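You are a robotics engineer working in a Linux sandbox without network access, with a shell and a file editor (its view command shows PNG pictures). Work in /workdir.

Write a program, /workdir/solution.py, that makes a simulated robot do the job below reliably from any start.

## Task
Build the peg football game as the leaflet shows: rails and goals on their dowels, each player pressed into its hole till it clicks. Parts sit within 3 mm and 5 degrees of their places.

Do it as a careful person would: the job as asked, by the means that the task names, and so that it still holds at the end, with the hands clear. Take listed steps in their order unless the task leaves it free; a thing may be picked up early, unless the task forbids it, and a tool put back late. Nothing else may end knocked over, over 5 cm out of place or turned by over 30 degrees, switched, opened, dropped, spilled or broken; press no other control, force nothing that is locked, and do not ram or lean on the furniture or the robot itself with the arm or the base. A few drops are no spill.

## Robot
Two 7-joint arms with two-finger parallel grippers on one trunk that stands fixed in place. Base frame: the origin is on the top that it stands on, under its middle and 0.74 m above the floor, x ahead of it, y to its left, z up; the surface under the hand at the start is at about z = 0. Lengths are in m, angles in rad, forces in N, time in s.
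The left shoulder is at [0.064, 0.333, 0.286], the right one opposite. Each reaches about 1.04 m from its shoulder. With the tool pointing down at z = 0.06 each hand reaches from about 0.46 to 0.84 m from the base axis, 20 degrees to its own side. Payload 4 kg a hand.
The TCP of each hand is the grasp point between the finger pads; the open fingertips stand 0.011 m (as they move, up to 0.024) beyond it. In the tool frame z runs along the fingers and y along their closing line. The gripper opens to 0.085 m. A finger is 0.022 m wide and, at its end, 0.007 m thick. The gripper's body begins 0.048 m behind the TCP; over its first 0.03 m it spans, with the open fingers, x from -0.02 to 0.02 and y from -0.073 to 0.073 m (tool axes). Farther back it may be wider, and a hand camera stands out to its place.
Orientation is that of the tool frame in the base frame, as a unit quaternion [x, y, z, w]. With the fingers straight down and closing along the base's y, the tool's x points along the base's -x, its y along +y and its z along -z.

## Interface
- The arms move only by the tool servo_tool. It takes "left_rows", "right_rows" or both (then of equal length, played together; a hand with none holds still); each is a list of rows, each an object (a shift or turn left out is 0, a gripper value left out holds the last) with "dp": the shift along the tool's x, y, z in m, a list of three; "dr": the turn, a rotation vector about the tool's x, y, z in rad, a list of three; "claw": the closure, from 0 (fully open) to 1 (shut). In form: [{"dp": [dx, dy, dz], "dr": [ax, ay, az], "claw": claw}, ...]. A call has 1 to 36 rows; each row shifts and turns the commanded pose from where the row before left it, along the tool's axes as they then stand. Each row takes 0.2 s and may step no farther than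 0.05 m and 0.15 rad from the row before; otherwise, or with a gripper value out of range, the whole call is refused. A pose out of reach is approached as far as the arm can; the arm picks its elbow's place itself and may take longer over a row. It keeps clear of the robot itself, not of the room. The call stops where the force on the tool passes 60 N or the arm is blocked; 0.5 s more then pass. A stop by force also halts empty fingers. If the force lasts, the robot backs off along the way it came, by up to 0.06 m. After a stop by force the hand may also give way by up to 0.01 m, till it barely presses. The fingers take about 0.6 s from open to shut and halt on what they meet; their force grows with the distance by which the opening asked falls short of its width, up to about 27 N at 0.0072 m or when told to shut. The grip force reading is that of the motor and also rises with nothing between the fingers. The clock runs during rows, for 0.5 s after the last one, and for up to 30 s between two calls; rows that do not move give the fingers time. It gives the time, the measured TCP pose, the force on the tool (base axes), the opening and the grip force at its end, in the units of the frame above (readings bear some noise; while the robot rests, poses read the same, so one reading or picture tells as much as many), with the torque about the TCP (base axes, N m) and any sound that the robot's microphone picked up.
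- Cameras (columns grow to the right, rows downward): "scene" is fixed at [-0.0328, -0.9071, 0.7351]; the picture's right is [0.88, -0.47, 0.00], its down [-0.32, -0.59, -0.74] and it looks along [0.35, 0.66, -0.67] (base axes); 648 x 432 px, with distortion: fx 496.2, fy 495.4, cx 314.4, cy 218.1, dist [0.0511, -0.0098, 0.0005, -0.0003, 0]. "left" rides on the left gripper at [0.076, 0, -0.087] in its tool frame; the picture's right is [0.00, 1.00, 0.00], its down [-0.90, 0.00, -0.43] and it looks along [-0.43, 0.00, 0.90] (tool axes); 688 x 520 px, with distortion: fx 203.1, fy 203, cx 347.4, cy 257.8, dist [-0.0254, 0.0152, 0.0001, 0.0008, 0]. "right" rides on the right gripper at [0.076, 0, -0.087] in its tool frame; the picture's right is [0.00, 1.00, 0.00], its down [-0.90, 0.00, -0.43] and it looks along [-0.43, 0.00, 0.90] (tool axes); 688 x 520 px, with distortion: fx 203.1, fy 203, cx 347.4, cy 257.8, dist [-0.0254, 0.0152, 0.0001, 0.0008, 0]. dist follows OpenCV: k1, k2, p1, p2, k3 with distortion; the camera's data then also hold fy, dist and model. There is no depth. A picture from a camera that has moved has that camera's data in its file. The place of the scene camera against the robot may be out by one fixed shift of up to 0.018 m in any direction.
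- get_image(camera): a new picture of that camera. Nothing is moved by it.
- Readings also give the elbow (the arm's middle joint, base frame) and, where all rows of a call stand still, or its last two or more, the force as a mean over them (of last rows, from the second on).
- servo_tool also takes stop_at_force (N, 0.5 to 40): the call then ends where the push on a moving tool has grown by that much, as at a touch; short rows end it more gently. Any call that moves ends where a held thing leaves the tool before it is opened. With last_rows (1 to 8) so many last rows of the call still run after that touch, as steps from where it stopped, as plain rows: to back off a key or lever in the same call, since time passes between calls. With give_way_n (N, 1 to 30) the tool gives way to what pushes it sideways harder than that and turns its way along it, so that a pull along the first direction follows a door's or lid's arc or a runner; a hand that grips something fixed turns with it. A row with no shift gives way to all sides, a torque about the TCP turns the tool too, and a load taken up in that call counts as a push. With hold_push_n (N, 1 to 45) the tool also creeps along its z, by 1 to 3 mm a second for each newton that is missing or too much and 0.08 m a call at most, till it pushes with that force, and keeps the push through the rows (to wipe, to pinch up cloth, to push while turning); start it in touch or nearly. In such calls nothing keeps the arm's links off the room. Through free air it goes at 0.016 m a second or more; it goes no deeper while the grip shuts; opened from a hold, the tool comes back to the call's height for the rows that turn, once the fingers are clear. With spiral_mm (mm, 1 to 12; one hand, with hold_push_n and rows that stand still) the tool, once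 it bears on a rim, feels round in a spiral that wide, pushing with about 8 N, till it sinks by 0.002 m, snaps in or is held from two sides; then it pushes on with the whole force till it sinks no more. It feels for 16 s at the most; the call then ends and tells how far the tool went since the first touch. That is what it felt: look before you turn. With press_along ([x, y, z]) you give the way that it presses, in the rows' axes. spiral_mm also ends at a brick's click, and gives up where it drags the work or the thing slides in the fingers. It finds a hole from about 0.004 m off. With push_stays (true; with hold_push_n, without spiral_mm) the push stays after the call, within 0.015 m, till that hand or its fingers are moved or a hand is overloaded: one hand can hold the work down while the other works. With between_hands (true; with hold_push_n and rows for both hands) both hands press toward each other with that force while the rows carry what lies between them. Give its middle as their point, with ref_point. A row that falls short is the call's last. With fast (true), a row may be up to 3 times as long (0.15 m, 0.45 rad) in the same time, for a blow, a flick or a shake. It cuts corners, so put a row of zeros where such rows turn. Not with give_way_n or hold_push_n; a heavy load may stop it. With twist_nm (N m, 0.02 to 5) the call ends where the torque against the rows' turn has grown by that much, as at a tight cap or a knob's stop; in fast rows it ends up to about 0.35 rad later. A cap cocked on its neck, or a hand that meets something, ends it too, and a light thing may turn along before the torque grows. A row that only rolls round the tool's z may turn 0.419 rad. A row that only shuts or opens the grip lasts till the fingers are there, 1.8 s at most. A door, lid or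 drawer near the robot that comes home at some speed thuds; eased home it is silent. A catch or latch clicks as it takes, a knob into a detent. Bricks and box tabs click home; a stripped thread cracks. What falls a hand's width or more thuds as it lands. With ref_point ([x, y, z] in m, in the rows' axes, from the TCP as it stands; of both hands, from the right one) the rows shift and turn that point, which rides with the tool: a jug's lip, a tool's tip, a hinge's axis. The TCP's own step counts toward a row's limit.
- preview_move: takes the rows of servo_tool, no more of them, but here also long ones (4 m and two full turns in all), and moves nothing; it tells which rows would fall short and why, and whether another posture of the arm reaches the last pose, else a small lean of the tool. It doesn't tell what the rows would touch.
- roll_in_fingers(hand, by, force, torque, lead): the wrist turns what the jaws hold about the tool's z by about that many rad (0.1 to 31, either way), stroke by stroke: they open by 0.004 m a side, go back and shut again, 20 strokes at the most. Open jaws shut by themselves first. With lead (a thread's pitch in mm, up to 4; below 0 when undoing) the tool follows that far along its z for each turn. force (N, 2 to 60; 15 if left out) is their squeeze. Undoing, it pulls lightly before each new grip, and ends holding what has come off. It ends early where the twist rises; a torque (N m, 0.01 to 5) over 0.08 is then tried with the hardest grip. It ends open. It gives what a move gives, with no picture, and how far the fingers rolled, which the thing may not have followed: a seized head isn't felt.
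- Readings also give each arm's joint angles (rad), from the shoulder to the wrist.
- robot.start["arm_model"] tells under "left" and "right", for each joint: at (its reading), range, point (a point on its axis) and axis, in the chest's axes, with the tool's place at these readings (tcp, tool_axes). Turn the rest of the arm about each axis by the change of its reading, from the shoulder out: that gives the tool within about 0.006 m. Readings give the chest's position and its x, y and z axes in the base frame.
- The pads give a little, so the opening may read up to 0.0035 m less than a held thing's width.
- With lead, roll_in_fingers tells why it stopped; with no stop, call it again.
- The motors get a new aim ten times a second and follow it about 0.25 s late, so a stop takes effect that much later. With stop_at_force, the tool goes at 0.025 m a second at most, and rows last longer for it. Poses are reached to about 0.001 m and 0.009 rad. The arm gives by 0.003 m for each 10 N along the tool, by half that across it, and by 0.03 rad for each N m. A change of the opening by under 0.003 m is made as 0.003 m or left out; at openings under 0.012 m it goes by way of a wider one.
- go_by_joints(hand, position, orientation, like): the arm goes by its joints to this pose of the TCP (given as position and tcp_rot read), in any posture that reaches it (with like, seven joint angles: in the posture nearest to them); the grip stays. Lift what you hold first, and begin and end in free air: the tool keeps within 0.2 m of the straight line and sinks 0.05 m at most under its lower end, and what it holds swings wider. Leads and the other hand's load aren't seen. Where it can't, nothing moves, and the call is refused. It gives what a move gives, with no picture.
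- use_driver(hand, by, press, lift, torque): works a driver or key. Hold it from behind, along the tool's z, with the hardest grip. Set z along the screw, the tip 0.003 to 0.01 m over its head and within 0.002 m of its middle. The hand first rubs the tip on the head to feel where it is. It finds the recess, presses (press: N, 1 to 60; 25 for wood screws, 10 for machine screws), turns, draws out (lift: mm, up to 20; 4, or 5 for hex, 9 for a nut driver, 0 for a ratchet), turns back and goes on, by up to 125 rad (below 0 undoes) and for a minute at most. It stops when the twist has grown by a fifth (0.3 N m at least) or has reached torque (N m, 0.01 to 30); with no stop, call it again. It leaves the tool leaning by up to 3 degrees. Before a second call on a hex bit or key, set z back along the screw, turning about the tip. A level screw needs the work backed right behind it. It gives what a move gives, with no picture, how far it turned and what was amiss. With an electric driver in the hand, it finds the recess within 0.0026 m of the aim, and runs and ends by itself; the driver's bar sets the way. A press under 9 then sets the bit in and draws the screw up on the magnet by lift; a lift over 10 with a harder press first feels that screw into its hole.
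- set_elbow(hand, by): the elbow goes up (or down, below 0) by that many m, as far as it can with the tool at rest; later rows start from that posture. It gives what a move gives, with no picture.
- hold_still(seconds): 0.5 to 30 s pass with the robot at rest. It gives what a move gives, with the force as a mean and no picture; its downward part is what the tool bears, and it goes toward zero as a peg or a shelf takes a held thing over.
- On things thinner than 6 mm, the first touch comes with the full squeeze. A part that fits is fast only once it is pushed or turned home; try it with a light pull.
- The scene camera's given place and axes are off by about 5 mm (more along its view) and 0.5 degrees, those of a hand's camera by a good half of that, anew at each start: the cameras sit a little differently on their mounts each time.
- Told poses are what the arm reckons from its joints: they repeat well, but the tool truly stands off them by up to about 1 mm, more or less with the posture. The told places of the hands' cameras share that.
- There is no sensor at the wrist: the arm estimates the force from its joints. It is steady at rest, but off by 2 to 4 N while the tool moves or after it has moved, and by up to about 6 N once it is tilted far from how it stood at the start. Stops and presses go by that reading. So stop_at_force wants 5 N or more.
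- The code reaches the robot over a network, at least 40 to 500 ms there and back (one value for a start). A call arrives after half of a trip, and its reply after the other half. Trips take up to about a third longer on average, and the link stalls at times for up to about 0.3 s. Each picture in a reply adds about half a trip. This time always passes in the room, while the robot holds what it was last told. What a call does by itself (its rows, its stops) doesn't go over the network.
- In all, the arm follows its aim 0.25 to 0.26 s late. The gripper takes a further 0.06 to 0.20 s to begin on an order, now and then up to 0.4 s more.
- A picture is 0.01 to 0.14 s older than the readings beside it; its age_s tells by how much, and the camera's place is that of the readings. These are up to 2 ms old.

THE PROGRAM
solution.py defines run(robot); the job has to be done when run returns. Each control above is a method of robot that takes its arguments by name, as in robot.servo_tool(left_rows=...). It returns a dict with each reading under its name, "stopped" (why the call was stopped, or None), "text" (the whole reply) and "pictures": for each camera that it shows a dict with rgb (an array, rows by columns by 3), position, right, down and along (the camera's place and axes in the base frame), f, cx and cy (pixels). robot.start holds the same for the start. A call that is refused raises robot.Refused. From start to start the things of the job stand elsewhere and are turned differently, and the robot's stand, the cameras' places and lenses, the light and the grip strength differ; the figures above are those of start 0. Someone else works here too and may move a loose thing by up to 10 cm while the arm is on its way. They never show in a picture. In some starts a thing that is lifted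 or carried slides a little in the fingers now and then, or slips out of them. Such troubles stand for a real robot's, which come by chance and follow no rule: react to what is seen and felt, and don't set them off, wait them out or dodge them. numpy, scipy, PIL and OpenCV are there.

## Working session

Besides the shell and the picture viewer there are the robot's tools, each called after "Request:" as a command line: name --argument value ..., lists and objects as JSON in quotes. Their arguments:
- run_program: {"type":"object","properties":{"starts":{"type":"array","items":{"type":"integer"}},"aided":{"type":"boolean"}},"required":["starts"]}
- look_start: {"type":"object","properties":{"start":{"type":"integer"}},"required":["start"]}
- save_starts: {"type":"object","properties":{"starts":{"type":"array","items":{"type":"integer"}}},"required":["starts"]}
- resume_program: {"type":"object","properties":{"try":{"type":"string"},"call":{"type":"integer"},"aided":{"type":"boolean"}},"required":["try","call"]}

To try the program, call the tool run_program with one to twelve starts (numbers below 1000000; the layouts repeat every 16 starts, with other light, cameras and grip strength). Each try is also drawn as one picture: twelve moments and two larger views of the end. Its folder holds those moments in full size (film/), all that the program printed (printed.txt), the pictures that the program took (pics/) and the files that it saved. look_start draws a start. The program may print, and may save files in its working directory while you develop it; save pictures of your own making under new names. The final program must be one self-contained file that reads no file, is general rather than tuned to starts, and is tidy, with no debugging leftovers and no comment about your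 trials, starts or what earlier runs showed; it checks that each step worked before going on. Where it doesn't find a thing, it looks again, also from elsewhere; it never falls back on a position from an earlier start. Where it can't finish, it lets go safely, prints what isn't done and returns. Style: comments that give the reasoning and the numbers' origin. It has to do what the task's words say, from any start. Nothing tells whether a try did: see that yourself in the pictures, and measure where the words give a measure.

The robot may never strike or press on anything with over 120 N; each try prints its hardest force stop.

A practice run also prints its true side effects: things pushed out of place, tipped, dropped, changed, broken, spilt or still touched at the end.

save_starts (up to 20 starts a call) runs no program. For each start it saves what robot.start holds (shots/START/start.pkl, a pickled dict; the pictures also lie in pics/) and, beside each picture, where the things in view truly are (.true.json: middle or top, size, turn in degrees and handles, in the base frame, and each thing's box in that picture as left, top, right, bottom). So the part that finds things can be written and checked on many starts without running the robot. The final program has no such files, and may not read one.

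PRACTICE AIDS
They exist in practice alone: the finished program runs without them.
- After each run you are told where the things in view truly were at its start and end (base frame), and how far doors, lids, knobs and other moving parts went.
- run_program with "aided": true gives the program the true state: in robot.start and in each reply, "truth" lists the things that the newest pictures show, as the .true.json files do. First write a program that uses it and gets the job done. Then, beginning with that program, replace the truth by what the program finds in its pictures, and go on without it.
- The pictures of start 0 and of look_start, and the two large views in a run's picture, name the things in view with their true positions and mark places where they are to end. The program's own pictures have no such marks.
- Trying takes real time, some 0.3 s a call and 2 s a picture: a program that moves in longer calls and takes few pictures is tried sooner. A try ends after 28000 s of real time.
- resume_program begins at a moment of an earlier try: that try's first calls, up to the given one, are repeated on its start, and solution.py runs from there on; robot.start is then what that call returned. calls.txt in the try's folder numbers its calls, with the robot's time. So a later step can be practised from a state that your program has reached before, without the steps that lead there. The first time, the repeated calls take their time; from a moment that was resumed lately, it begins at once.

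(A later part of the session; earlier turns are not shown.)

```bash
cd /workdir && cat src/d_find.py src/e_arm.py
```

```text
# ------------------------------------------------------------------------------------------------
# Finding things anywhere in a picture
# ------------------------------------------------------------------------------------------------
def fit_board(view, guess):
    """The board's pose near a guess, or None. Lines of both directions have to agree, as a board
    that slid along its lines would still fit those."""
    found = fit([view], PITCH, guess, (0.01, 0.01, 0.003, 0, 0, 0.05))
    points, along = apply(found.T, PITCH.points), PITCH.along @ found.T[:3, :3].T
    good, uv, n = find_lines(view, points, along, 2 * MM)
    seen = view.sees(points)
    good &= seen & (np.abs(((view.project(points) - uv) * n).sum(1)) < 0.9)
    for axis in (0, 1):
        these = np.abs(PITCH.along[:, axis]) > 0.7
        if (good & these).sum() < max(10, 0.3 * (seen & these).sum()):
            return None
    return found.T


def find_board(view, level):
    """Slides a pattern of the green pitch and its red and blue boxes over a plan of the picture."""
    cell = 4 * MM
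    count, _, stats, middles = cv2.connectedComponentsWithStats((view.colour("green") > 0.5).astype(np.uint8))
    for i in 1 + np.argsort(-stats[1:, cv2.CC_STAT_AREA])[:3]:
        points, uv, seen = view.plan(view.on_level(middles[i], level), 0.4, cell, level)
        plan = np.dstack([view.sample(view.colour(c), uv) * seen for c in ("green", "red", "blue")])
        x, y = np.meshgrid(np.arange(-54, 55) * cell, np.arange(-54, 55) * cell)
        best = []
        for yaw in np.radians(np.arange(0, 360, 3)):
            u, v = x * np.cos(yaw) + y * np.sin(yaw), y * np.cos(yaw) - x * np.sin(yaw)
            box = (np.abs(u) > BOX_FRONT) & (np.abs(u) < PITCH_HALF[0]) & (np.abs(v) < BOX_HALF)
            green = (np.abs(u) < BOARD_HALF[0]) & (np.abs(v) < BOARD_HALF[1]) & ~box
            pattern = np.dstack([2.0 * green - 1, 2.0 * (box & (u < 0)), 2.0 * (box & (u > 0))])
            _, score, _, (c, r) = cv2.minMaxLoc(cv2.matchTemplate(plan, pattern.astype(np.float32), cv2.TM_CCORR))
            best.append((score, yaw, r + 54, c + 54))
        for _, yaw, r, c in sorted(best, reverse=True)[:3]:
            board = fit_board(view, flat(*points[r, c], yaw))
            if board is not None:
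                return fit_board(view, board)
    return None


def find_strips(view, z, size, colour, ends=True, count=8):
    """Poses of level rectangles of this size and colour at height z, the long side along x. Their
    sides, and their ends if asked, have to show as steps in a plan of the picture."""
    cell = 2 * MM
    points, uv, seen = view.plan(view.eye, 0.8 * view.eye[2] + size[0] / 2, cell, z)
    picture = np.log(view.sample(view.rgb, uv) + 25)
    layers = np.dstack([picture, view.sample(view.colour(colour), uv) * seen]).astype(np.float32)
    n = len(layers)
    length, width = (int(round(s / cell)) for s in size)
    hits = []
    for yaw in np.arange(0, np.pi, min(0.1, 2.5 * cell / size[0])):
        M = cv2.getRotationMatrix2D(((n - 1) / 2, (n - 1) / 2), np.degrees(yaw), 1)
        turned = cv2.warpAffine(layers, M, (n, n))
        score = cv2.blur(turned[..., 3], (length, max(1, width - 2))) ** 2
        for axis, span, apart in ((0, (length, 1), width), (1, (1, width - 2), length))[:1 + ends]:
            step = np.roll(turned[..., :3], 1, axis) - np.roll(turned[..., :3], -1, axis)
            step = cv2.blur(ramp(np.sqrt(cv2.transform(step * step, np.ones((1, 3)))), 0.05, 0.45), span)
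            score *= np.sqrt(np.maximum(np.roll(step, apart // 2, axis) * np.roll(step, apart // 2 - apart, axis), 0))
        rows, cols = np.nonzero((score == cv2.dilate(score, np.ones((7, 15)))) & (score > 0.08))
        back = cv2.invertAffineTransform(M)
        hits += [(score[r, c], points[0, 0, :2] + cell * (back @ (c, r, 1)), yaw) for r, c in zip(rows, cols)]
    kept = []
    for _, p, yaw in sorted(hits, key=lambda hit: -hit[0]):
        if len(kept) < count and all(norm(p - T[:2, 3]) > 5 * MM for T in kept):
            kept.append(flat(*p, z, yaw))
    return kept


def has_holes(view, shape, T):
    """Whether the holes in sight are darker than the face around them."""
    ratios = []
    for hole in shape.holes:
        points = apply(T, np.vstack([hole, arc(hole, 5.3 * MM, np.arange(8) * np.pi / 4)[0]]))
        if view.sees(points)[0]:
            brightness = view.sample(view.rgb, view.project(points)).sum(-1)
            ratios.append(brightness[0] / (np.median(brightness[1:]) + 1))
    return bool(ratios) and max(ratios) < 0.75


def facing(view, T):
    """A goal's pose with its x toward the net, or None if neither broad side is in sight. The back
    is one white face, with steps under 0.1 in log colour; on the open side the posts stand out
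    against the inside by 0.35 and more."""
    eye = apply(inv(T), view.eye)
    side = np.sign(eye[0])
    points = apply(T, np.array([[(11 * side, y, z) for z in range(8, 33, 3)] for y in (-30.3, -24, 30.3, 24)]) * MM)
    if abs(eye[0]) - 11 * MM < 0.2 * norm(eye) or not view.sees(points).all():
        return None
    colours = np.log(view.sample(view.rgb, view.project(points)) + 8)
    plain = np.median(norm(colours[::2] - colours[1::2]), axis=1).min() < 0.2
    note("facing", np.median(norm(colours[::2] - colours[1::2]), axis=1), side, round(norm(eye), 2)) if 0.1 < np.median(norm(colours[::2] - colours[1::2]), axis=1).min() < 0.35 else None  #DEV
    return T if plain == (side > 0) else T @ flat(0, 0, 0, np.pi)


def resting(shape, T, shift, rise, tilt=0.0):
    """The spread of the pose of a part at rest. It may have turned by as much as its ends have shifted."""
    return shift, shift, rise, tilt, tilt, 0 if shape.sort == "player" and upright(T) else shift / shape.lever


def seek_near(view, shape, T):
    """A part within 8 mm of a pose, resting as it did."""
    spread, axes = resting(shape, T, 2 * MM, 0), flat(*T[:3, 3], np.arctan2(T[1, 0], T[0, 0]))
    within, shifts = inv(axes) @ T, steps(-8, 8, 1) * MM
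    poses = [axes @ flat(x, y, 0, turn) @ within for turn in np.unique(steps(-2, 2, 1) * spread[5])
             for x in shifts for y in shifts]
    return seek([view], shape, poses, spread)


def find_players(view, shape):
    """Players of a team that stand in the rack. A shirt covers 90 to 900 mm2, by the view's slant."""
    count, _, stats, middles = cv2.connectedComponentsWithStats((view.colour(shape.colour) > 0.5).astype(np.uint8))
    for i in range(1, count):
        p = view.on_level(middles[i], RACK_TOP + shape.shoulder)
        area = stats[i, cv2.CC_STAT_AREA] * ((p - view.eye) @ view.T[:3, 2] / view.focal[0]) ** 2
        if 90 * MM ** 2 < area < 900 * MM ** 2 and norm(p - view.eye) < 0.5:
            yield seek_near(view, shape, flat(p[0], p[1], RACK_TOP))


def find_blocks(view, shape):
    """Goals or rails that stand upright on a tray or the table."""
    goal = shape.sort == "goal"
    size = shape.size[1::-1] if goal else shape.size[:2]
    for top in find_strips(view, TRAY_FLOOR + shape.height, size, shape.colour):
        best = fit([view], shape, top @ flat(0, 0, -shape.height, np.pi / 2 * goal), (0.004, 0.004, 0.002, 0, 0, 0.05))
        if goal or has_holes(view, shape, best.T):
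            yield best


def sightings(view, shape):
    """What looks like an upright part of a kind, within 40 degrees of straight below the camera."""
    if shape not in view.maps:
        fits = (find_players if shape.sort == "player" else find_blocks)(view, shape)
        view.maps[shape] = [best.T for best in fits if best.share > 0.6 and best.count > 35
                            and norm((best.T[:3, 3] - view.eye)[:2]) < 0.8 * view.eye[2]]
    return view.maps[shape]


def borne_out(views, shape, T):
    """Whether two pictures show a part at a pose. A print on the leaflet fits in one at most, and
    an end rail is told from a side rail by both of its holes."""
    good = [view for view in views for best in [fit([view], shape, T, np.zeros(6), (1.5,))]
            if best.share > 0.55 and best.count > 30]
    if shape.sort == "rail" and good:
        both_in_sight = np.any([view.sees(apply(T, shape.holes)) for view in good], 0).all()
        good = [view for view in good if both_in_sight and has_holes(view, shape, T)]
    return len(good) >= 2


def find_standing(views, shape):
    """Poses of the upright parts of a kind."""
    fits = [fit(views, shape, T, resting(shape, T, 3 * MM, 2 * MM)) for view in views for T in sightings(view, shape)]
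    kept = []
    for best in sorted(fits, key=lambda f: -f.share):
        if all(norm(best.T[:2, 3] - T[:2, 3]) > shape.apart for T in kept) and borne_out(views, shape, best.T):
            kept.append(best.T)
    return kept


def likeness(views, shape, poses, reach=1.0):
    """For poses near each other, how well the pictures show a part's contour and colours, 0 to 1."""
    middle, scores = poses[len(poses) // 2], []
    for view in views:
        scores.append(edge_scores(view, shape, poses, reach))
        for colour, points in shape.patches(middle):
            points = points[view.sees(apply(middle, points))]
            fits = view.sample(view.colour(colour), view.project(apply_each(poses, points))).mean(1) if len(points) else 0
            scores[-1] = scores[-1] * np.sqrt(fits)
    return np.mean(scores, 0)


def poses_under(views, view, shape, strip, size, ways):
    """The likeliest poses of a part that shows a strip in one of the pictures, with their likeness.
    That picture leaves open how high the strip's ends lie, from 5 mm to the top of a seated goal."""
    levels = steps(5, 65, 5) * MM
    ends = view.project(apply(strip, [(-size[0] / 2, 0, 0), (size[0] / 2, 0, 0)]))
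    a, b = (np.array([view.on_level(uv, z) for z in levels]) for uv in ends)
    i, j = np.nonzero(np.abs(levels[:, None] - levels) <= shape.slope + 1e-6)
    x = unit(b[j] - a[i])
    y = unit(np.cross(UP, x))
    frames = np.tile(np.eye(4), (len(i), 1, 1))
    frames[:, :3] = np.stack([x, y, np.cross(x, y), (a[i] + b[j]) / 2], -1)
    frames = np.concatenate([frames @ pose((0, k * max(size[1] / 7, 2 * MM), 0)) for k in range(-2, 3)])
    found = []
    for way in ways:
        scores = likeness(views, shape, frames @ way, 1.5 if shape.sort == "player" else 2.0)
        found.append((scores.max(), frames[scores.argmax()] @ way))
    return sorted(found, key=lambda f: -f[0])[:2]


def find_fallen(views, shape, known):
    """The best fit of a part that lies in any way and is none of the known things (balls), or None."""
    guesses, found, player = [], [], shape.sort == "player"
    for view, (size, colour, ways) in itertools.product(views, shape.marks):
        size = np.array(size) * MM
        for strip in find_strips(view, 0.03, size, colour, ends=player, count=24 if player else 8):
            guesses += poses_under(views, view, shape, strip, size, ways)

    def is_new(T):
        return np.median(spaces(balls_of(shape, T), known)) > -2 * MM

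    tilt = 0.1 if shape.sort == "goal" else 0.03
    for T in [T for _, T in sorted(guesses, key=lambda guess: -guess[0]) if is_new(T)][:10]:
        if shape.sort == "rail":
            # Its long edges fit anywhere along it; only then is it slid to where its ends are.
            T = fit(views, shape, T, (0.001, 0.003, 0.003, 0.15, tilt, tilt)).T
            near = np.array([T @ pose((x, 0, 0)) for x in steps(-70, 70, 1) * MM])
        else:
            near = np.array([shifted(T, by) for by in itertools.product(steps(-4.5, 4.5, 1.5) * MM, repeat=3)])
        T = near[likeness(views, shape, near).argmax()]
        best = fit(views, shape, T, (0.003, 0.003, 0.003, 0.03 if player else 0.15, tilt, 0.1))
        like = likeness(views, shape, best.T[None])[0]
        if like > 0.55 and is_new(best.T):
            found.append((like * best.share, best))
    return max(found, key=lambda f: f[0], default=(0, None))[1]


# ------------------------------------------------------------------------------------------------
# One arm
# ------------------------------------------------------------------------------------------------
UPPER_ARM, FOREARM, WRIST_TO_TCP = 0.4208, 0.3143, 0.3095      # from the arm model's joint axes
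CARRY_LEVEL = 0.125        # TCP height at which a held goal or peg passes 15 mm over a seated goal


def angle_about(a, b, axis):
    return np.arctan2(dot(np.cross(a, b), axis), dot(a, b))


def heading_and_tilt(tool):
    """Splits a tool's orientation into its camera's heading and its tilt from straight down."""
    heading = yaw_of(tool @ DOWN)
    return heading, turn_of(tool @ DOWN @ flat(0, 0, 0, -heading))


def rows_between(start, poses):
    rows = []
    for T in poses:
        step, start = inv(start) @ T, T
        rows.append({"dp": step[:3, 3].tolist(), "dr": turn_of(step).tolist()})
    return rows


class Arm:
    def __init__(self, robot, name):
        self.robot, self.name = robot, name
        model = robot.start["arm_model"][name]
        self.shoulder = np.append(model["point"][0][:2], model["point"][1][2]) + robot.start["chest position"]
        self.roll_sense = np.sign(np.dot(model["axis"][6], model["tool_axes"][2]))
        self.mount, self.calibrated = np.eye(4), False
        self.clicked = False
        self.read(robot.start)
        self.aim = self.tool        # rows are steps from the commanded pose, so it is tracked here

    def read(self, reply):
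        self.tool = pose(reply[self.name + "_position"], Rotation.from_quat(reply[self.name + "_tcp_rot"]).as_rotvec())
        self.gap = reply[self.name + "_finger_gap"]
        self.force = np.array(reply[self.name + "_contact_force"])
        self.roll = self.roll_sense * reply[self.name + "_joint angles"][6]
        self.clicked |= any(sound in str(reply.get("heard")) for sound in ("snap", "click"))
        self.reply = reply  #DEV

    def view_of(self, picture):
        return View(picture, self.mount, self.tool, self.gap)

    def look(self):
        return self.view_of(self.robot.get_image(camera=self.name)["pictures"][self.name])

    # ---- what the arm can reach ----

    def posture(self, tools):
        """Shoulder-to-wrist distance and the three wrist angles for tool poses, with the elbow up."""
        y, z = tools[..., :3, 1], tools[..., :3, 2]
        out = tools[..., :3, 3] - WRIST_TO_TCP * z - self.shoulder
        span, ahead = norm(out), unit(out)
        side = unit(np.cross(UP, ahead))
        c = np.clip((UPPER_ARM ** 2 + span ** 2 - FOREARM ** 2) / (2 * UPPER_ARM * span), -1, 1)[..., None]
        forearm = unit(out - UPPER_ARM * (c * ahead + np.sqrt(1 - c * c) * np.cross(ahead, side)))
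        hinge = unit(np.cross(forearm, z))
        return span, angle_about(side, hinge, forearm), angle_about(forearm, z, hinge), angle_about(hinge, -y, z)

    def strain(self, tools):
        """0 for easy poses, 1 near a limit and steeply more beyond it. The elbow's range allows a
        span of 0.244 to 0.735 m; the wrist flips when straight, bends to 2.04 and rolls to 3.05."""
        span, twist, bend, roll = self.posture(tools)
        limits = ((span, 0.28, 0.255), (span, 0.68, 0.72), (bend, 0.3, 0.12), (bend, 1.8, 1.98),
                  (np.abs(twist), 1.1, 1.7), (np.abs(roll), 2.6, 2.92))
        return sum(np.maximum((value - easy) / (hard - easy), 0) ** 4 for value, easy, hard in limits)

    def raised(self, tools, level):
        """Poses lifted to a level, or higher where the wrist would come too near the shoulder."""
        tools = np.array(tools)
        out = tools[..., :3, 3] - WRIST_TO_TCP * tools[..., :3, 2] - self.shoulder
        lack = 0.265 ** 2 - dot(out[..., :2], out[..., :2])
        clear = (lack > 0) * np.maximum(np.sqrt(np.abs(lack)) - out[..., 2], 0)
        tools[..., 2, 3] += np.maximum(level - tools[..., 2, 3], clear)
        return tools

    def route(self, start, goal, roll, level=CARRY_LEVEL):
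        """Poses that lead up to a level, across and down to the goal, and the wrist's roll there.
        The way bends round the arm's own foot, and the wrist turns the way its joint allows."""
        a, b = self.raised(start, level), self.raised(goal, level)
        (heading_a, tilt_a), (heading_b, tilt_b) = heading_and_tilt(a), heading_and_tilt(b)
        out_a, out_b = a[:3, 3] - self.shoulder, b[:3, 3] - self.shoulder
        ways = []
        for turn in wrap(heading_b - heading_a) + 2 * np.pi * np.array([0, -1, 1]):
            count = int(max(norm(out_b - out_a) / 0.04, np.hypot(turn, norm(tilt_b - tilt_a)) / 0.135)) + 1
            way = []
            for t in np.arange(count + 1) / count:
                out = out_a + t * (out_b - out_a)
                least = min(0.27, (1 - t) * norm(out_a[:2]) + t * norm(out_b[:2]))
                out[:2] *= max(1, least / norm(out[:2]))
                tool = pose(self.shoulder + out, tilt_a + t * (tilt_b - tilt_a)) @ hand_at((0, 0, 0), heading_a + t * turn)
                way.append(self.raised(tool, level))
            rolls = np.unwrap(np.append(roll, self.posture(np.array(way))[3]))
            ways.append((abs(rolls[-1]), way, rolls[-1]))
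        _, way, roll = min(ways, key=lambda w: w[0])
        return way + [goal], roll

    def can_follow(self, goals):
        """Asks the robot whether the routes through these poses are in reach and clear of itself."""
        poses, roll = [self.aim], self.roll
        for goal in goals:
            way, roll = self.route(poses[-1], goal, roll)
            poses += way[:-2:4] + way[-2:]
        if len(poses) > 37:
            poses = [poses[i] for i in np.linspace(0, len(poses) - 1, 37).round().astype(int)]
        reply = self.robot.preview_move(**{self.name + "_rows": rows_between(self.aim, poses[1:])})
        note("preview", reply["text"][:300]) if "fall short" in reply["text"] else None  #DEV
        return "fall short" not in reply["text"]

    # ---- moving ----

    def play(self, poses, step=0.045, gap=None, **options):
        """Moves through the poses in rows of at most `step` and 0.14 rad. Returns why it stopped, if it did."""
        fine = [self.aim]
        for T in poses:
            start, move = fine[-1], inv(fine[-1]) @ T
            count = int(np.ceil(max(norm(move[:3, 3]) / step, norm(turn_of(move)) / 0.14) - 1e-6))
            fine += [start @ pose(t * move[:3, 3], t * turn_of(move)) for t in np.linspace(0, 1, count + 1)[1:]]
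        rows = rows_between(self.aim, fine[1:]) or [{}]
        if gap is not None:
            rows[0]["claw"] = float(np.clip(1 - gap / FULL_GAP, 0, 1))
        for first in range(0, len(rows), 36):
            reply = self.robot.servo_tool(**{self.name + "_rows": rows[first:first + 36]}, **options)
            self.read(reply)
            stopped = reply["stopped"] or "out of reach" in reply["text"] and "the pose is out of reach"
            if stopped:
                note("stopped", stopped[:200], reply.get("heard"), reply["text"][:200] * (not reply["stopped"])) if "stop_at_force" not in options or "force on the tool changed" not in stopped else None  #DEV
                self.aim = self.tool
                return stopped
        self.aim = fine[-1]
        return None

    def go(self, poses, **options):
        """A move through free air, which has to arrive. After a miss the next rows count from where
        the tool stands, so the last pose is asked for once more."""
        for way in (poses, poses[-1:]):
            stopped = self.play(way, **options)
            if stopped:
                raise Trouble(f"the {self.name} hand was stopped: {stopped}")
            if norm(self.tool[:3, 3] - self.aim[:3, 3]) < 12 * MM:
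                return
            self.aim = self.tool
        raise Trouble(f"the {self.name} hand did not arrive")

    def lower(self, goal):
        """A short way down where something may be in the way. 8 N is twice the force reading's error."""
        self.go([goal], step=0.005, stop_at_force=8)

    def travel(self, goal, level=CARRY_LEVEL, **options):
        self.go(self.route(self.aim, goal, self.roll, level)[0], **options)

    def rise(self, height, **options):
        self.go([shifted(self.aim, height * UP)], **options)

    def settle(self, goal, points, within=0.55 * MM):
        """Brings points that ride on the tool to where the goal has them. Each aim is met with a
        fresh error of about 0.5 mm and 0.3 degrees, so only half of a small miss is asked for again."""
        for _ in range(5):
            miss = norm((apply(goal, points) - apply(self.tool, points)) * (1, 1, 0.4)).max()
            if miss < within:
                break
            rest = inv(self.tool) @ goal
            share = 1.0 if miss > 1.5 * MM else 0.5
            self.go([self.aim @ pose(share * rest[:3, 3], share * turn_of(rest))])
        note("settled", (miss / MM).round(2)) if miss > 1.2 * MM else None  #DEV

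    def set_gap(self, gap):
        self.play([], gap=gap)

    def push_down(self, distance, force, step=1.2 * MM):
        """Goes down till the push has grown by `force`; tells whether it did. At 6 mm/s the arm's
        lag of 0.25 s adds about 4 N."""
        return self.play([shifted(self.aim, -distance * UP)], step=step, stop_at_force=force) is not None

    def press_straight(self, goal, force, depth):
        """Presses down in steps of 2 mm (5 N) till it clicks, the push reaches `force` or the tool
        is `depth` above the goal. The loaded arm bends sideways, which would cock a peg by several
        degrees and jam it, so each step also steers back over the goal."""
        for step in range(25):
            if self.clicked or self.force[2] > force or self.tool[2, 3] < goal[2, 3] + depth:
                break
            drift = (goal[:3, 3] - self.tool[:3, 3]) * (1, 1, 0)
            down = 2 * MM * (norm(drift) < 1.5 * MM or step % 3 == 2)
            if self.play([shifted(self.aim, 0.7 * drift - down * UP)]):
                break
            trace.append(((self.tool[:3, 3] - goal[:3, 3]) / MM).round(1).tolist() + [self.force[2]])  #DEV
        note("press", len(trace), trace[-2:], self.clicked); trace.clear()  #DEV

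    def let_go(self, opening):
        """The arm is unloaded first, or it would spring down as the fingers open."""
        self.go([shifted(self.aim, self.tool[:3, 3] - self.aim[:3, 3])])
        self.set_gap(opening)

    def feel_for_hole(self):
        """Lets the robot spiral on the rim until the part sinks."""
        down = (self.tool[:3, :3].T @ -UP).tolist()
        self.read(self.robot.servo_tool(**{self.name + "_rows": [{}] * 3}, hold_push_n=8, spiral_mm=3, press_along=down))
        self.aim = self.tool
        note("spiral", self.reply["stopped"], self.reply.get("heard"))  #DEV

    def park(self):
        """Waits high on its own side, 35 degrees outward, where the other arm never has to go."""
        outward = 0.6 * np.sign(self.shoulder[1])
        spot = self.shoulder + (0.34 * np.cos(outward), 0.34 * np.sin(outward), -0.03)
        if norm(self.tool[:3, 3] - spot) > 0.02:
            self.travel(hand_at(spot, outward), level=0.18)
```

```bash
cd /workdir && cat src/f_plan.py src/g_scene.py
```

```text
# ------------------------------------------------------------------------------------------------
# Grips, and the room they need
# ------------------------------------------------------------------------------------------------
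CAMERA_AHEAD = 76 * MM
BULK = np.array([[(0.02, -0.046, -0.125), (0.1, 0.046, -0.072)],           # the camera,
                 [(-0.038, -0.038, -0.142), (0.038, 0.038, -0.08)],        # the gripper's base,
                 [(-0.046, -0.046, -0.33), (0.046, 0.046, -0.142)]])       # the wrist
LEANS = np.radians([0, 8, 15, 22, 30, -10, -20, -30])      # an upright tool cannot work near its shoulder
IMPOSSIBLE = 30.0                                          # cost above which a pose is not used
PADS_GIVE = 3.5 * MM                                       # the opening may read this much under a width


def corners(boxes):
    picks = np.array([(i, j, k) for i in (0, 1) for j in (0, 1) for k in (0, 1)])
    return np.concatenate([np.where(picks, hi, lo) for lo, hi in boxes])


def over_block(T, half, points):
    return np.all(np.abs(apply(inv(T), points)[..., :2]) < half, -1)


class Grip:
    """The tool's pose in a part's frame, for a part that lies with the z of the frame `lying` up.
    The pads' middle line goes through `middle`, and their lowest corner reaches `depth` below it.
    `opening` is the gap on the way in and out. Sizes are given in mm."""

    def __init__(self, middle, depth, width, opening, heading, lean, cost=0.0, lying=np.eye(4)):
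        self.width, self.opening, self.cost = width * MM, opening * MM, cost
        along = (depth * MM - FINGER_HALF * abs(np.sin(lean))) / np.cos(lean)
        self.tool = (shifted(lying, np.array(middle) * MM) @ hand_at((0, 0, 0), heading, lean)
                     @ pose((0, 0, along - tip_reach(self.width))))
        self.up, self.seats = lying[:3, 2], upright(lying)
        self.kind = middle, width, self.seats

    def suits(self, T):
        return T[..., 2, :3] @ self.up > 0.7


def seating_grips(shape):
    """Grips on an upright part. They leave 4 mm for slip before the fingers land on the board or a goal's tabs."""
    if shape.sort == "player":
        return [Grip((0, 0, 13), 9, 15, 30, 0, lean) for lean in LEANS]
    if shape.sort == "goal":
        return [Grip((0, 0, 30), 16, 64, opening, heading, lean, 0.3 * (heading == 0) + (80 - opening) / 8)
                for heading in (0, np.pi) for lean in LEANS for opening in (80, 72)]
    # A rail is best taken in its middle, but a seated goal bars the middle of an end rail. Off its
    # middle a rail droops unless the pads cover its whole height.
    return [Grip((x, 0, 13), depth, 14, opening, 0, lean, abs(x) / 60 + (9 - depth) / 4 + (28 - opening) / 8)
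            for x in (0, -30, 30, -55, 55, -62, 62, -70, 70) for lean in LEANS for opening in (28, 20)
            for depth in ((9, 3) if abs(x) <= 30 else (9,))]


def rescue_grips(shape):
    """Grips on a fallen part; they end 2 to 3 mm above the ground. To stand a player or a goal up, the
    tool takes it leaning toward its top, and leans the other way by the rest of the quarter turn."""
    plain = [(heading, lean) for heading in (0, np.pi) for lean in np.radians([0, 20, -20])]
    tipping = [way for lean in np.radians([27, 35, 45, 55, 63]) for way in ((0, lean), (np.pi, -lean))]
    on_back = pose(turn=(0, -np.pi / 2, 0))
    if shape.sort == "player":
        # By its body; else, where that lies against something, by its head, its peg or both ends.
        return ([Grip((0, 0, z), 5.2, 15, opening, *way, abs(z - 10) / 5 + (28 - opening) / 6, on_back)
                 for z in (10, 4, 16) for opening in (28, 21) for way in tipping + plain]
                + [Grip((0, 0, z), 5.2, width, width + 8, *way, 4, on_back)
                   for z, width in ((33, 11.2), (-12, 8)) for way in plain]
                + [Grip((0, y, 11.5), 5.2, 42.9, 52, heading + np.pi / 2, lean, 2 + abs(y) / 5, on_back)
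                   for y in (0, -5, 5) for heading, lean in plain])
    if shape.sort == "goal":
        return [Grip((0, 0, 26), 8, 64, opening, *way, (80 - opening) / 8, flat(0, 0, 0, side) @ on_back)
                for side in (0, np.pi) for opening in (80, 72) for way in tipping]
    return [Grip((x, 0, 10), depth, 20, opening, *way, abs(x) / 40 + (4 - depth) / 2 + (34 - opening) / 8,
                 pose(turn=(-np.pi / 2, 0, 0)))
            for x in (0, -30, 30, -60, 60) for depth in (4, 0) for opening in (34, 26) for way in plain]


GRIPS = {shape: seating_grips(shape) + rescue_grips(shape) for shape in SHAPES.values()}


class Room:
    """What the hand has to keep clear of: the table, the blocks on it (the pose of each top and its
    half sizes), the parts (as balls), the mast at the origin, and the leaflet's stand, which leans
    back by 30 degrees from just behind the farthest part."""

    def __init__(self, blocks, balls, farthest):
        self.blocks, self.balls, self.farthest = blocks, balls, farthest

    def ground(self, points, margin):
        return np.max([T[2, 3] * over_block(T, half + margin, points) for T, half in self.blocks], 0)

    def crowding(self, tools, gap):
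        """0 for poses with 6 mm to spare all round, 2 at 2 mm, and steeply more when nearer."""
        boxes = np.concatenate([hand_boxes(gap), BULK])
        outline = apply_each(tools, corners(boxes))
        beyond = (outline[..., 0] - np.tan(np.pi / 6) * outline[..., 2]).max(1) - self.farthest
        cost = 3 * ramp(beyond, -0.03, 0.0) ** 2 + 300 * np.maximum(beyond, 0)
        cost += 3 * np.maximum(1 - (norm(outline[..., :2]).min(1) - 0.04) / 0.03, 0) ** 2
        height = (outline[..., 2] - self.ground(outline, 1.5 * MM)).min(1)
        cost += 2 * np.maximum(1 - height / (2 * MM), 0) ** 4
        local = (self.balls[:, :3] - tools[:, None, :3, 3]) @ tools[:, :3, :3]
        i, j = np.nonzero((np.abs(local[..., :2]) < (0.12, 0.11)).all(-1) & (local[..., 2] < 0.04))
        outside = np.maximum(boxes[:, 0] - local[i, j, None], local[i, j, None] - boxes[:, 1])
        spare = np.ones(len(tools))
        np.minimum.at(spare, i, (norm(np.maximum(outside, 0)) + np.minimum(outside.max(-1), 0)).min(1) - self.balls[j, 3])
        return cost + 2 * np.maximum((6 * MM - spare) / (4 * MM), 0) ** 4


def pose_costs(arm, room, tools, gap):
    """Cost of working at each pose, coming straight down to it from the carrying level."""
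    tools = np.array(tools)
    cost = np.maximum(arm.strain(tools), arm.strain(arm.raised(tools, CARRY_LEVEL)))
    tilt = np.arccos(np.clip(-tools[:, 2, 2], -1, 1))
    cost += 0.04 * arm.posture(tools)[3] ** 2 + 2 * tilt ** 2 + 2 * tilt ** 8
    in_reach = cost < IMPOSSIBLE
    if in_reach.any():
        cost[in_reach] += np.maximum(*(room.crowding(pose(z * UP) @ tools[in_reach], gap) for z in (0, 0.015)))
    return np.where(cost < IMPOSSIBLE, cost, np.inf)


def best_turns(arm, grip, room, shape, poses, taking=False):
    """For each pose of a part, the easiest for a grip of the turns that leave it the same: the costs
    and the turned poses. An upright part can be set down with any grip; else the grip has to suit."""
    turned = np.array(poses)[:, None] @ np.array([flat(0, 0, 0, turn) for turn in shape.turns])
    upward = turned[..., 2, :3] @ grip.up
    valid = (upward > upward.max(1, keepdims=True) - 0.02) & (grip.suits(turned) | upright(turned) & (not taking))
    costs = np.full(valid.shape, np.inf)
    costs[valid] = pose_costs(arm, room, turned[valid] @ grip.tool, grip.opening)
    return costs.min(1), turned[np.arange(len(turned)), costs.argmin(1)]


# ------------------------------------------------------------------------------------------------
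# What is known of the things on the table
# ------------------------------------------------------------------------------------------------
def calibrate(views, boards):
    """The camera's place on its mount, from the pitch's lines in pictures of several poses; also the
    board's pose and the lines' miss in pixels. The mount's spread is that of the data sheet."""
    marks = []
    for view, board in zip(views, boards):
        points = apply(board, PITCH.points)
        good, uv, n = find_lines(view, points, PITCH.along @ board[:3, :3].T, 2 * MM)
        good &= view.sees(points) & (np.abs(dot(view.project(points) - uv, n)) < 0.9)
        marks.append((view, PITCH.points[good], uv[good], n[good]))

    def board_at(x):
        return flat(boards[0][0, 3] + x[6], boards[0][1, 3] + x[7], BOARD_TOP + x[8], yaw_of(boards[0]) + x[9])

    def misses(x):
        mount = pose(x[:3], x[3:6])
        return np.concatenate([dot(view.project(apply(board_at(x), points), view.told @ mount) - uv, n)
                               for view, points, uv, n in marks] + [x[:3] / 0.003, x[3:6] / 0.005, [x[8] / 0.0002]])

    best = least_squares(misses, np.zeros(10), loss="soft_l1", f_scale=0.3, x_scale=1e-3)
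    note("mount", best.x[:3] / MM, np.degrees(best.x[3:6]), best.x[8] / MM, np.percentile(np.abs(best.fun), [50, 90]))  #DEV
    return pose(best.x[:3], best.x[3:6]), board_at(best.x), np.percentile(np.abs(best.fun), 90)


class Part:
    """A loose part and its pose when last seen. A stray one is not where and as it was laid out."""

    def __init__(self, shape, T):
        self.shape, self.T = shape, T
        self.stray = False
        self.faced = shape.sort != "goal"       # whether it is known which way round it stands
        self.grip = self.held = None            # in the hand: the grip, and its pose in the tool's frame

    @property
    def middle(self):
        return apply(self.T, self.shape.height / 2 * UP)

    @property
    def balls(self):
        return balls_of(self.shape, self.T)

    def update(self, T, view):
        """Takes over a new measure, turned like the last one unless the picture shows a goal's net.
        Beyond 0.2 m a goal's posts are too few pixels wide to be sure."""
        turns = [0, np.pi] if self.shape.sort == "goal" else self.shape.turns
        self.T = max((T @ flat(0, 0, 0, turn) for turn in turns), key=lambda turned: turned[:3, 0] @ self.T[:3, 0])
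        if self.shape.sort == "goal":
            turned, near = facing(view, self.T), norm(view.eye - T[:3, 3]) < 0.2
            if turned is not None and (near or not self.faced):
                self.T, self.faced = turned, near


class Place:
    """A place on the board, as a pose in the board's frame."""

    def __init__(self, shape, x, y, turn):
        self.shape, self.seat = shape, flat(x * MM, y * MM, 0, turn)
        self.name = f"the {shape.name} at ({x:g}, {y:g}) mm on the board"
        self.filled = False                     # a part has been put there
        self.clicked = False
        self.done = False                       # it is known to sit home


class Scene:
    def __init__(self):
        self.board = None
        self.steps = [[Place(SHAPES[name], *spot) for spot in spots] for name, spots in STEPS]
        self.places = sum(self.steps, [])
        self.loose = []                         # the one seen longest ago first
        self.homes = []                         # shapes and poses of the parts as they were laid out
        self.tried = []                         # where parts were reached for, and with what grip

    def parts(self, shape):
        return [part for part in self.loose if part.shape is shape]

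    def wanted(self, shape):
        return sum(place.shape is shape and not place.filled for place in self.places)

    def missing(self, shape):
        return self.wanted(shape) - len(self.parts(shape))

    def tries(self, part, grip=None):
        """How often a part was reached for where it lies now; with a grip, how often with its kind."""
        return sum(norm(middle - part.middle) < 0.01 and (grip is None or kind == grip.kind) for middle, kind in self.tried)

    def add(self, shape, T, views):
        """Notes a part that was seen. With one too many, the oldest sighting is of a part that has moved."""
        known = [part for part in self.parts(shape) if norm(part.T[:3, 3] - T[:3, 3]) < shape.apart]
        part = known[0] if known else Part(shape, T)
        for view in views:
            part.update(T, view)
        self.loose = [other for other in self.loose if other is not part] + [part]
        if self.missing(shape) < 0:
            self.loose.remove(self.parts(shape)[0])
        if not known and sum(home is shape for home, _ in self.homes) < self.wanted(shape):
            self.homes.append((shape, part.T))
        note("found", shape.name, T[:3, 3] / MM, round(np.degrees(yaw_of(part.T))), round(np.degrees(tilt_of(part.T)))) if not known else None  #DEV

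    def take_stock(self, views, shapes):
        """Notes the loose parts that stand upright beside the board."""
        for shape in filter(self.wanted, shapes):
            for T in find_standing(views, shape):
                clear = all(spaces(balls_of(shape, T), part.balls).min() > -2 * MM for part in self.loose if part.stray)
                if clear and not over_block(self.board, BOARD_HALF + 0.01, T[:3, 3]):
                    self.add(shape, T, views)

    def note_strays(self, views, shapes):
        """Notes the parts that lie in any way, and forgets those that they have knocked aside. The
        longest are looked for first, as a short rail would fit on them too. Returns the spots where
        something seems to lie that wants a closer look."""
        for part in [part for part in self.loose if part.shape in shapes]:
            fits = [fit([view], part.shape, part.T, resting(part.shape, part.T, MM, MM), (2.5, 1.5)) for view in views
                    if norm(view.eye[:2] - part.middle[:2]) < 0.2]
            shares = [best.share for best in fits if best.count > 30]
            if len(shares) > 1 and max(shares) < 0.6:
                note("forgot", part.shape.name, part.T[:3, 3] / MM, np.round(shares, 2))  #DEV
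                self.loose.remove(part)
        hints = []
        for shape in sorted(shapes, key=lambda shape: -shape.lever):
            for _ in range(self.missing(shape)):
                best = find_fallen(views, shape, self.balls())
                note("fallen?", shape.name, *([round(best.share, 2), best.count, best.T[:3, 3] / MM, round(np.degrees(yaw_of(best.T))), round(np.degrees(tilt_of(best.T)))] if best else []))  #DEV
                if best is None or best.share < shape.sure:
                    hints += [best.T[:3, 3]] if best else []
                    break
                part = Part(shape, shape.right_way_up(best.T))
                # Overviews tell a height to 2 mm; it cannot lie lower than on the ground.
                sunk = self.room().ground(part.balls[:, :3], -3 * MM) + part.balls[:, 3] - part.balls[:, 2]
                part.T, part.stray = shifted(part.T, np.clip(sunk.max(), 0, 3 * MM) * UP), True
                for view in views:
                    part.update(part.T, view)
                self.loose.append(part)
        return hints

    def balls(self, *but):
        """The parts, and the bare dowels of the places, as obstacles; but not those that are named."""
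        balls = [part.balls for part in self.loose if part not in but]
        for place in self.places:
            seat = self.board @ place.seat
            if place.filled and place not in but:
                balls.append(balls_of(place.shape, seat))
            elif place.shape.sort != "player" and place not in but:
                balls.append(np.column_stack([apply(seat, place.shape.joints + 7 * MM * UP), [3 * MM] * 2]))
        return np.concatenate(balls)

    def rack(self):
        """The pose of the rack's top and its half sizes, from where the players stood; if all were seen."""
        spots = [T[:2, 3] / MM for shape, T in self.homes if shape.sort == "player"]
        if len(spots) < sum(place.shape.sort == "player" for place in self.places):
            return []
        middle, size, degrees = cv2.minAreaRect(np.float32(spots))
        return [(flat(*np.array(middle) * MM, RACK_TOP, np.radians(degrees)), np.array(size) * MM / 2 + RACK_RIM)]

    def room(self, *but):
        # The stand is behind the board and the trays; what was dropped later tells nothing of it.
        edge = apply(self.board, corners([(np.append(-BOARD_HALF, 0), np.append(BOARD_HALF, 0))]))[:, 0].max()
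        farthest = max([edge + 0.01] + [balls_of(*home)[:, 0].max() for home in self.homes])
        return Room([(self.board, BOARD_HALF)] + self.rack(), self.balls(*but), farthest)

    def stops(self, part):
        """Free and level poses in which to set a part down for a while. A player stands on its peg
        or lies, on the bare spots of the pitch; the others stand on the emptied rack or where one was laid out."""
        shape, headings = part.shape, np.radians(np.arange(0, 360, 30))
        if shape.sort == "player":
            spots = [self.board @ flat(x * MM, side * y * MM, 0) for x, y in ((-125, 70), (0, 86), (125, 70)) for side in (-1, 1)]
            lying = pose((0.011, 0, shape.radius), (0, -np.pi / 2, 0)) @ flat(0, 0, 0, np.pi)
            stops = [spot @ T for spot in spots for T in [pose(ENGAGE * UP)] + [flat(0, 0, 0, h) @ lying for h in headings]]
        else:
            stops = [top @ flat(x, y, 0, heading) for top, _ in self.rack() for heading in headings
                     for x, y in ((0, 0), (0.025, 0.025), (-0.025, -0.025))]
            stops += [T for home, T in self.homes if home is shape]
            stops = [T for T in stops if not over_block(self.board, BOARD_HALF + 0.02, balls_of(shape, T)[:, :3]).any()]
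        others = self.balls(part)
        return [T for T in stops if spaces(balls_of(shape, T), others).min() > 12 * MM
                and not (upright(part.T) and norm(T[:2, 3] - part.T[:2, 3]) < 0.02)]


# ------------------------------------------------------------------------------------------------
# Ways for a part: to its place, or first to where it can be taken with another grip
# ------------------------------------------------------------------------------------------------
DETOUR = 4.0                                    # cost of one more grip


class Way:
    """The pose to which a held part goes next, and the cost from there to the end. It is either put
    in a `place`, or set down, or taken over by a `taker`: the other hand, its grip and its way."""

    def __init__(self, cost, T, place=None, taker=None):
        self.cost, self.T, self.place, self.taker = cost, T, place, taker


def straight_ways(scene, arms, place):
    """For each hand and grip that can put a part in a place, the way there."""
    room, ways = scene.room(place, *[part for part in scene.parts(place.shape) if part.stray]), {}
    for arm, grip in itertools.product(arms, GRIPS[place.shape]):
        if grip.seats:
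            (cost,), (seat,) = best_turns(arm, grip, room, place.shape, [scene.board @ place.seat])
            ways[arm, grip] = Way(cost, seat, place)
    return ways


def ways_by_stops(scene, arms, part, ways=None):
    """These ways and those that lead to them by one or two stops; without any, just the ways to an upright stop."""
    stops, room = scene.stops(part), scene.room(part)
    if not stops:
        return {}
    table = {hold: best_turns(*hold, room, part.shape, stops) for hold in itertools.product(arms, GRIPS[part.shape])}
    if ways is None:
        return {hold: Way(costs[i], turned[i]) for hold, (costs, turned) in table.items()
                for i in [np.argmin(np.where(upright(turned), costs, np.inf))] if upright(turned[i])}
    ways = dict(ways)
    for _ in range(2):
        onward = np.min([np.where(grip.suits(turned), costs + grip.cost + ways[arm, grip].cost, np.inf)
                         for (arm, grip), (costs, turned) in table.items() if (arm, grip) in ways], 0)
        for hold, (costs, turned) in table.items():
            totals = costs + onward + DETOUR
            if hold not in ways or totals.min() < ways[hold].cost:
                ways[hold] = Way(totals.min(), turned[totals.argmin()])
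    return ways


def ways_by_hand_over(arms, shape, ways):
    """For a rail on its side, which one hand alone cannot turn up: it is held between the shoulders,
    rolled by 45 degrees, so that the other hand comes in from the other side by as much. The hands
    are 44 mm thick; they keep 55 mm apart, with their cameras turned away from each other."""
    found = {}
    for giver, taker in (arms, arms[::-1]):
        meeting = flat(0.36, 0, 0.17, 0 if giver.shoulder[1] > 0 else np.pi) @ pose(turn=(np.pi / 4, 0, 0))
        offers = [(way.cost + grip.cost + taker.strain(meeting @ turn @ grip.tool), turn @ grip.tool, grip, way)
                  for (arm, grip), way in ways.items() if arm is taker and grip.seats and way.cost < np.inf
                  for turn in (flat(0, 0, 0, turn) for turn in shape.turns)]
        for grip in GRIPS[shape]:
            fitting = [(cost, other, way, tool @ inv(other.tool)) for cost, tool, other, way in offers
                       for apart in [tool[0, 3] - grip.tool[0, 3]]
                       if abs(apart) > 54 * MM and apart * tool[0, 0] > 0 > apart * grip.tool[0, 0]
                       and apart * tool[0, 2] < 1e-6 and apart * grip.tool[0, 2] > -1e-6]
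            if fitting and not grip.seats:
                cost, other, way, turn = min(fitting, key=lambda offer: offer[0])
                cost += giver.strain(meeting @ grip.tool) + DETOUR
                found[giver, grip] = Way(cost, meeting, taker=(taker, other, turn, way))
    return found
```

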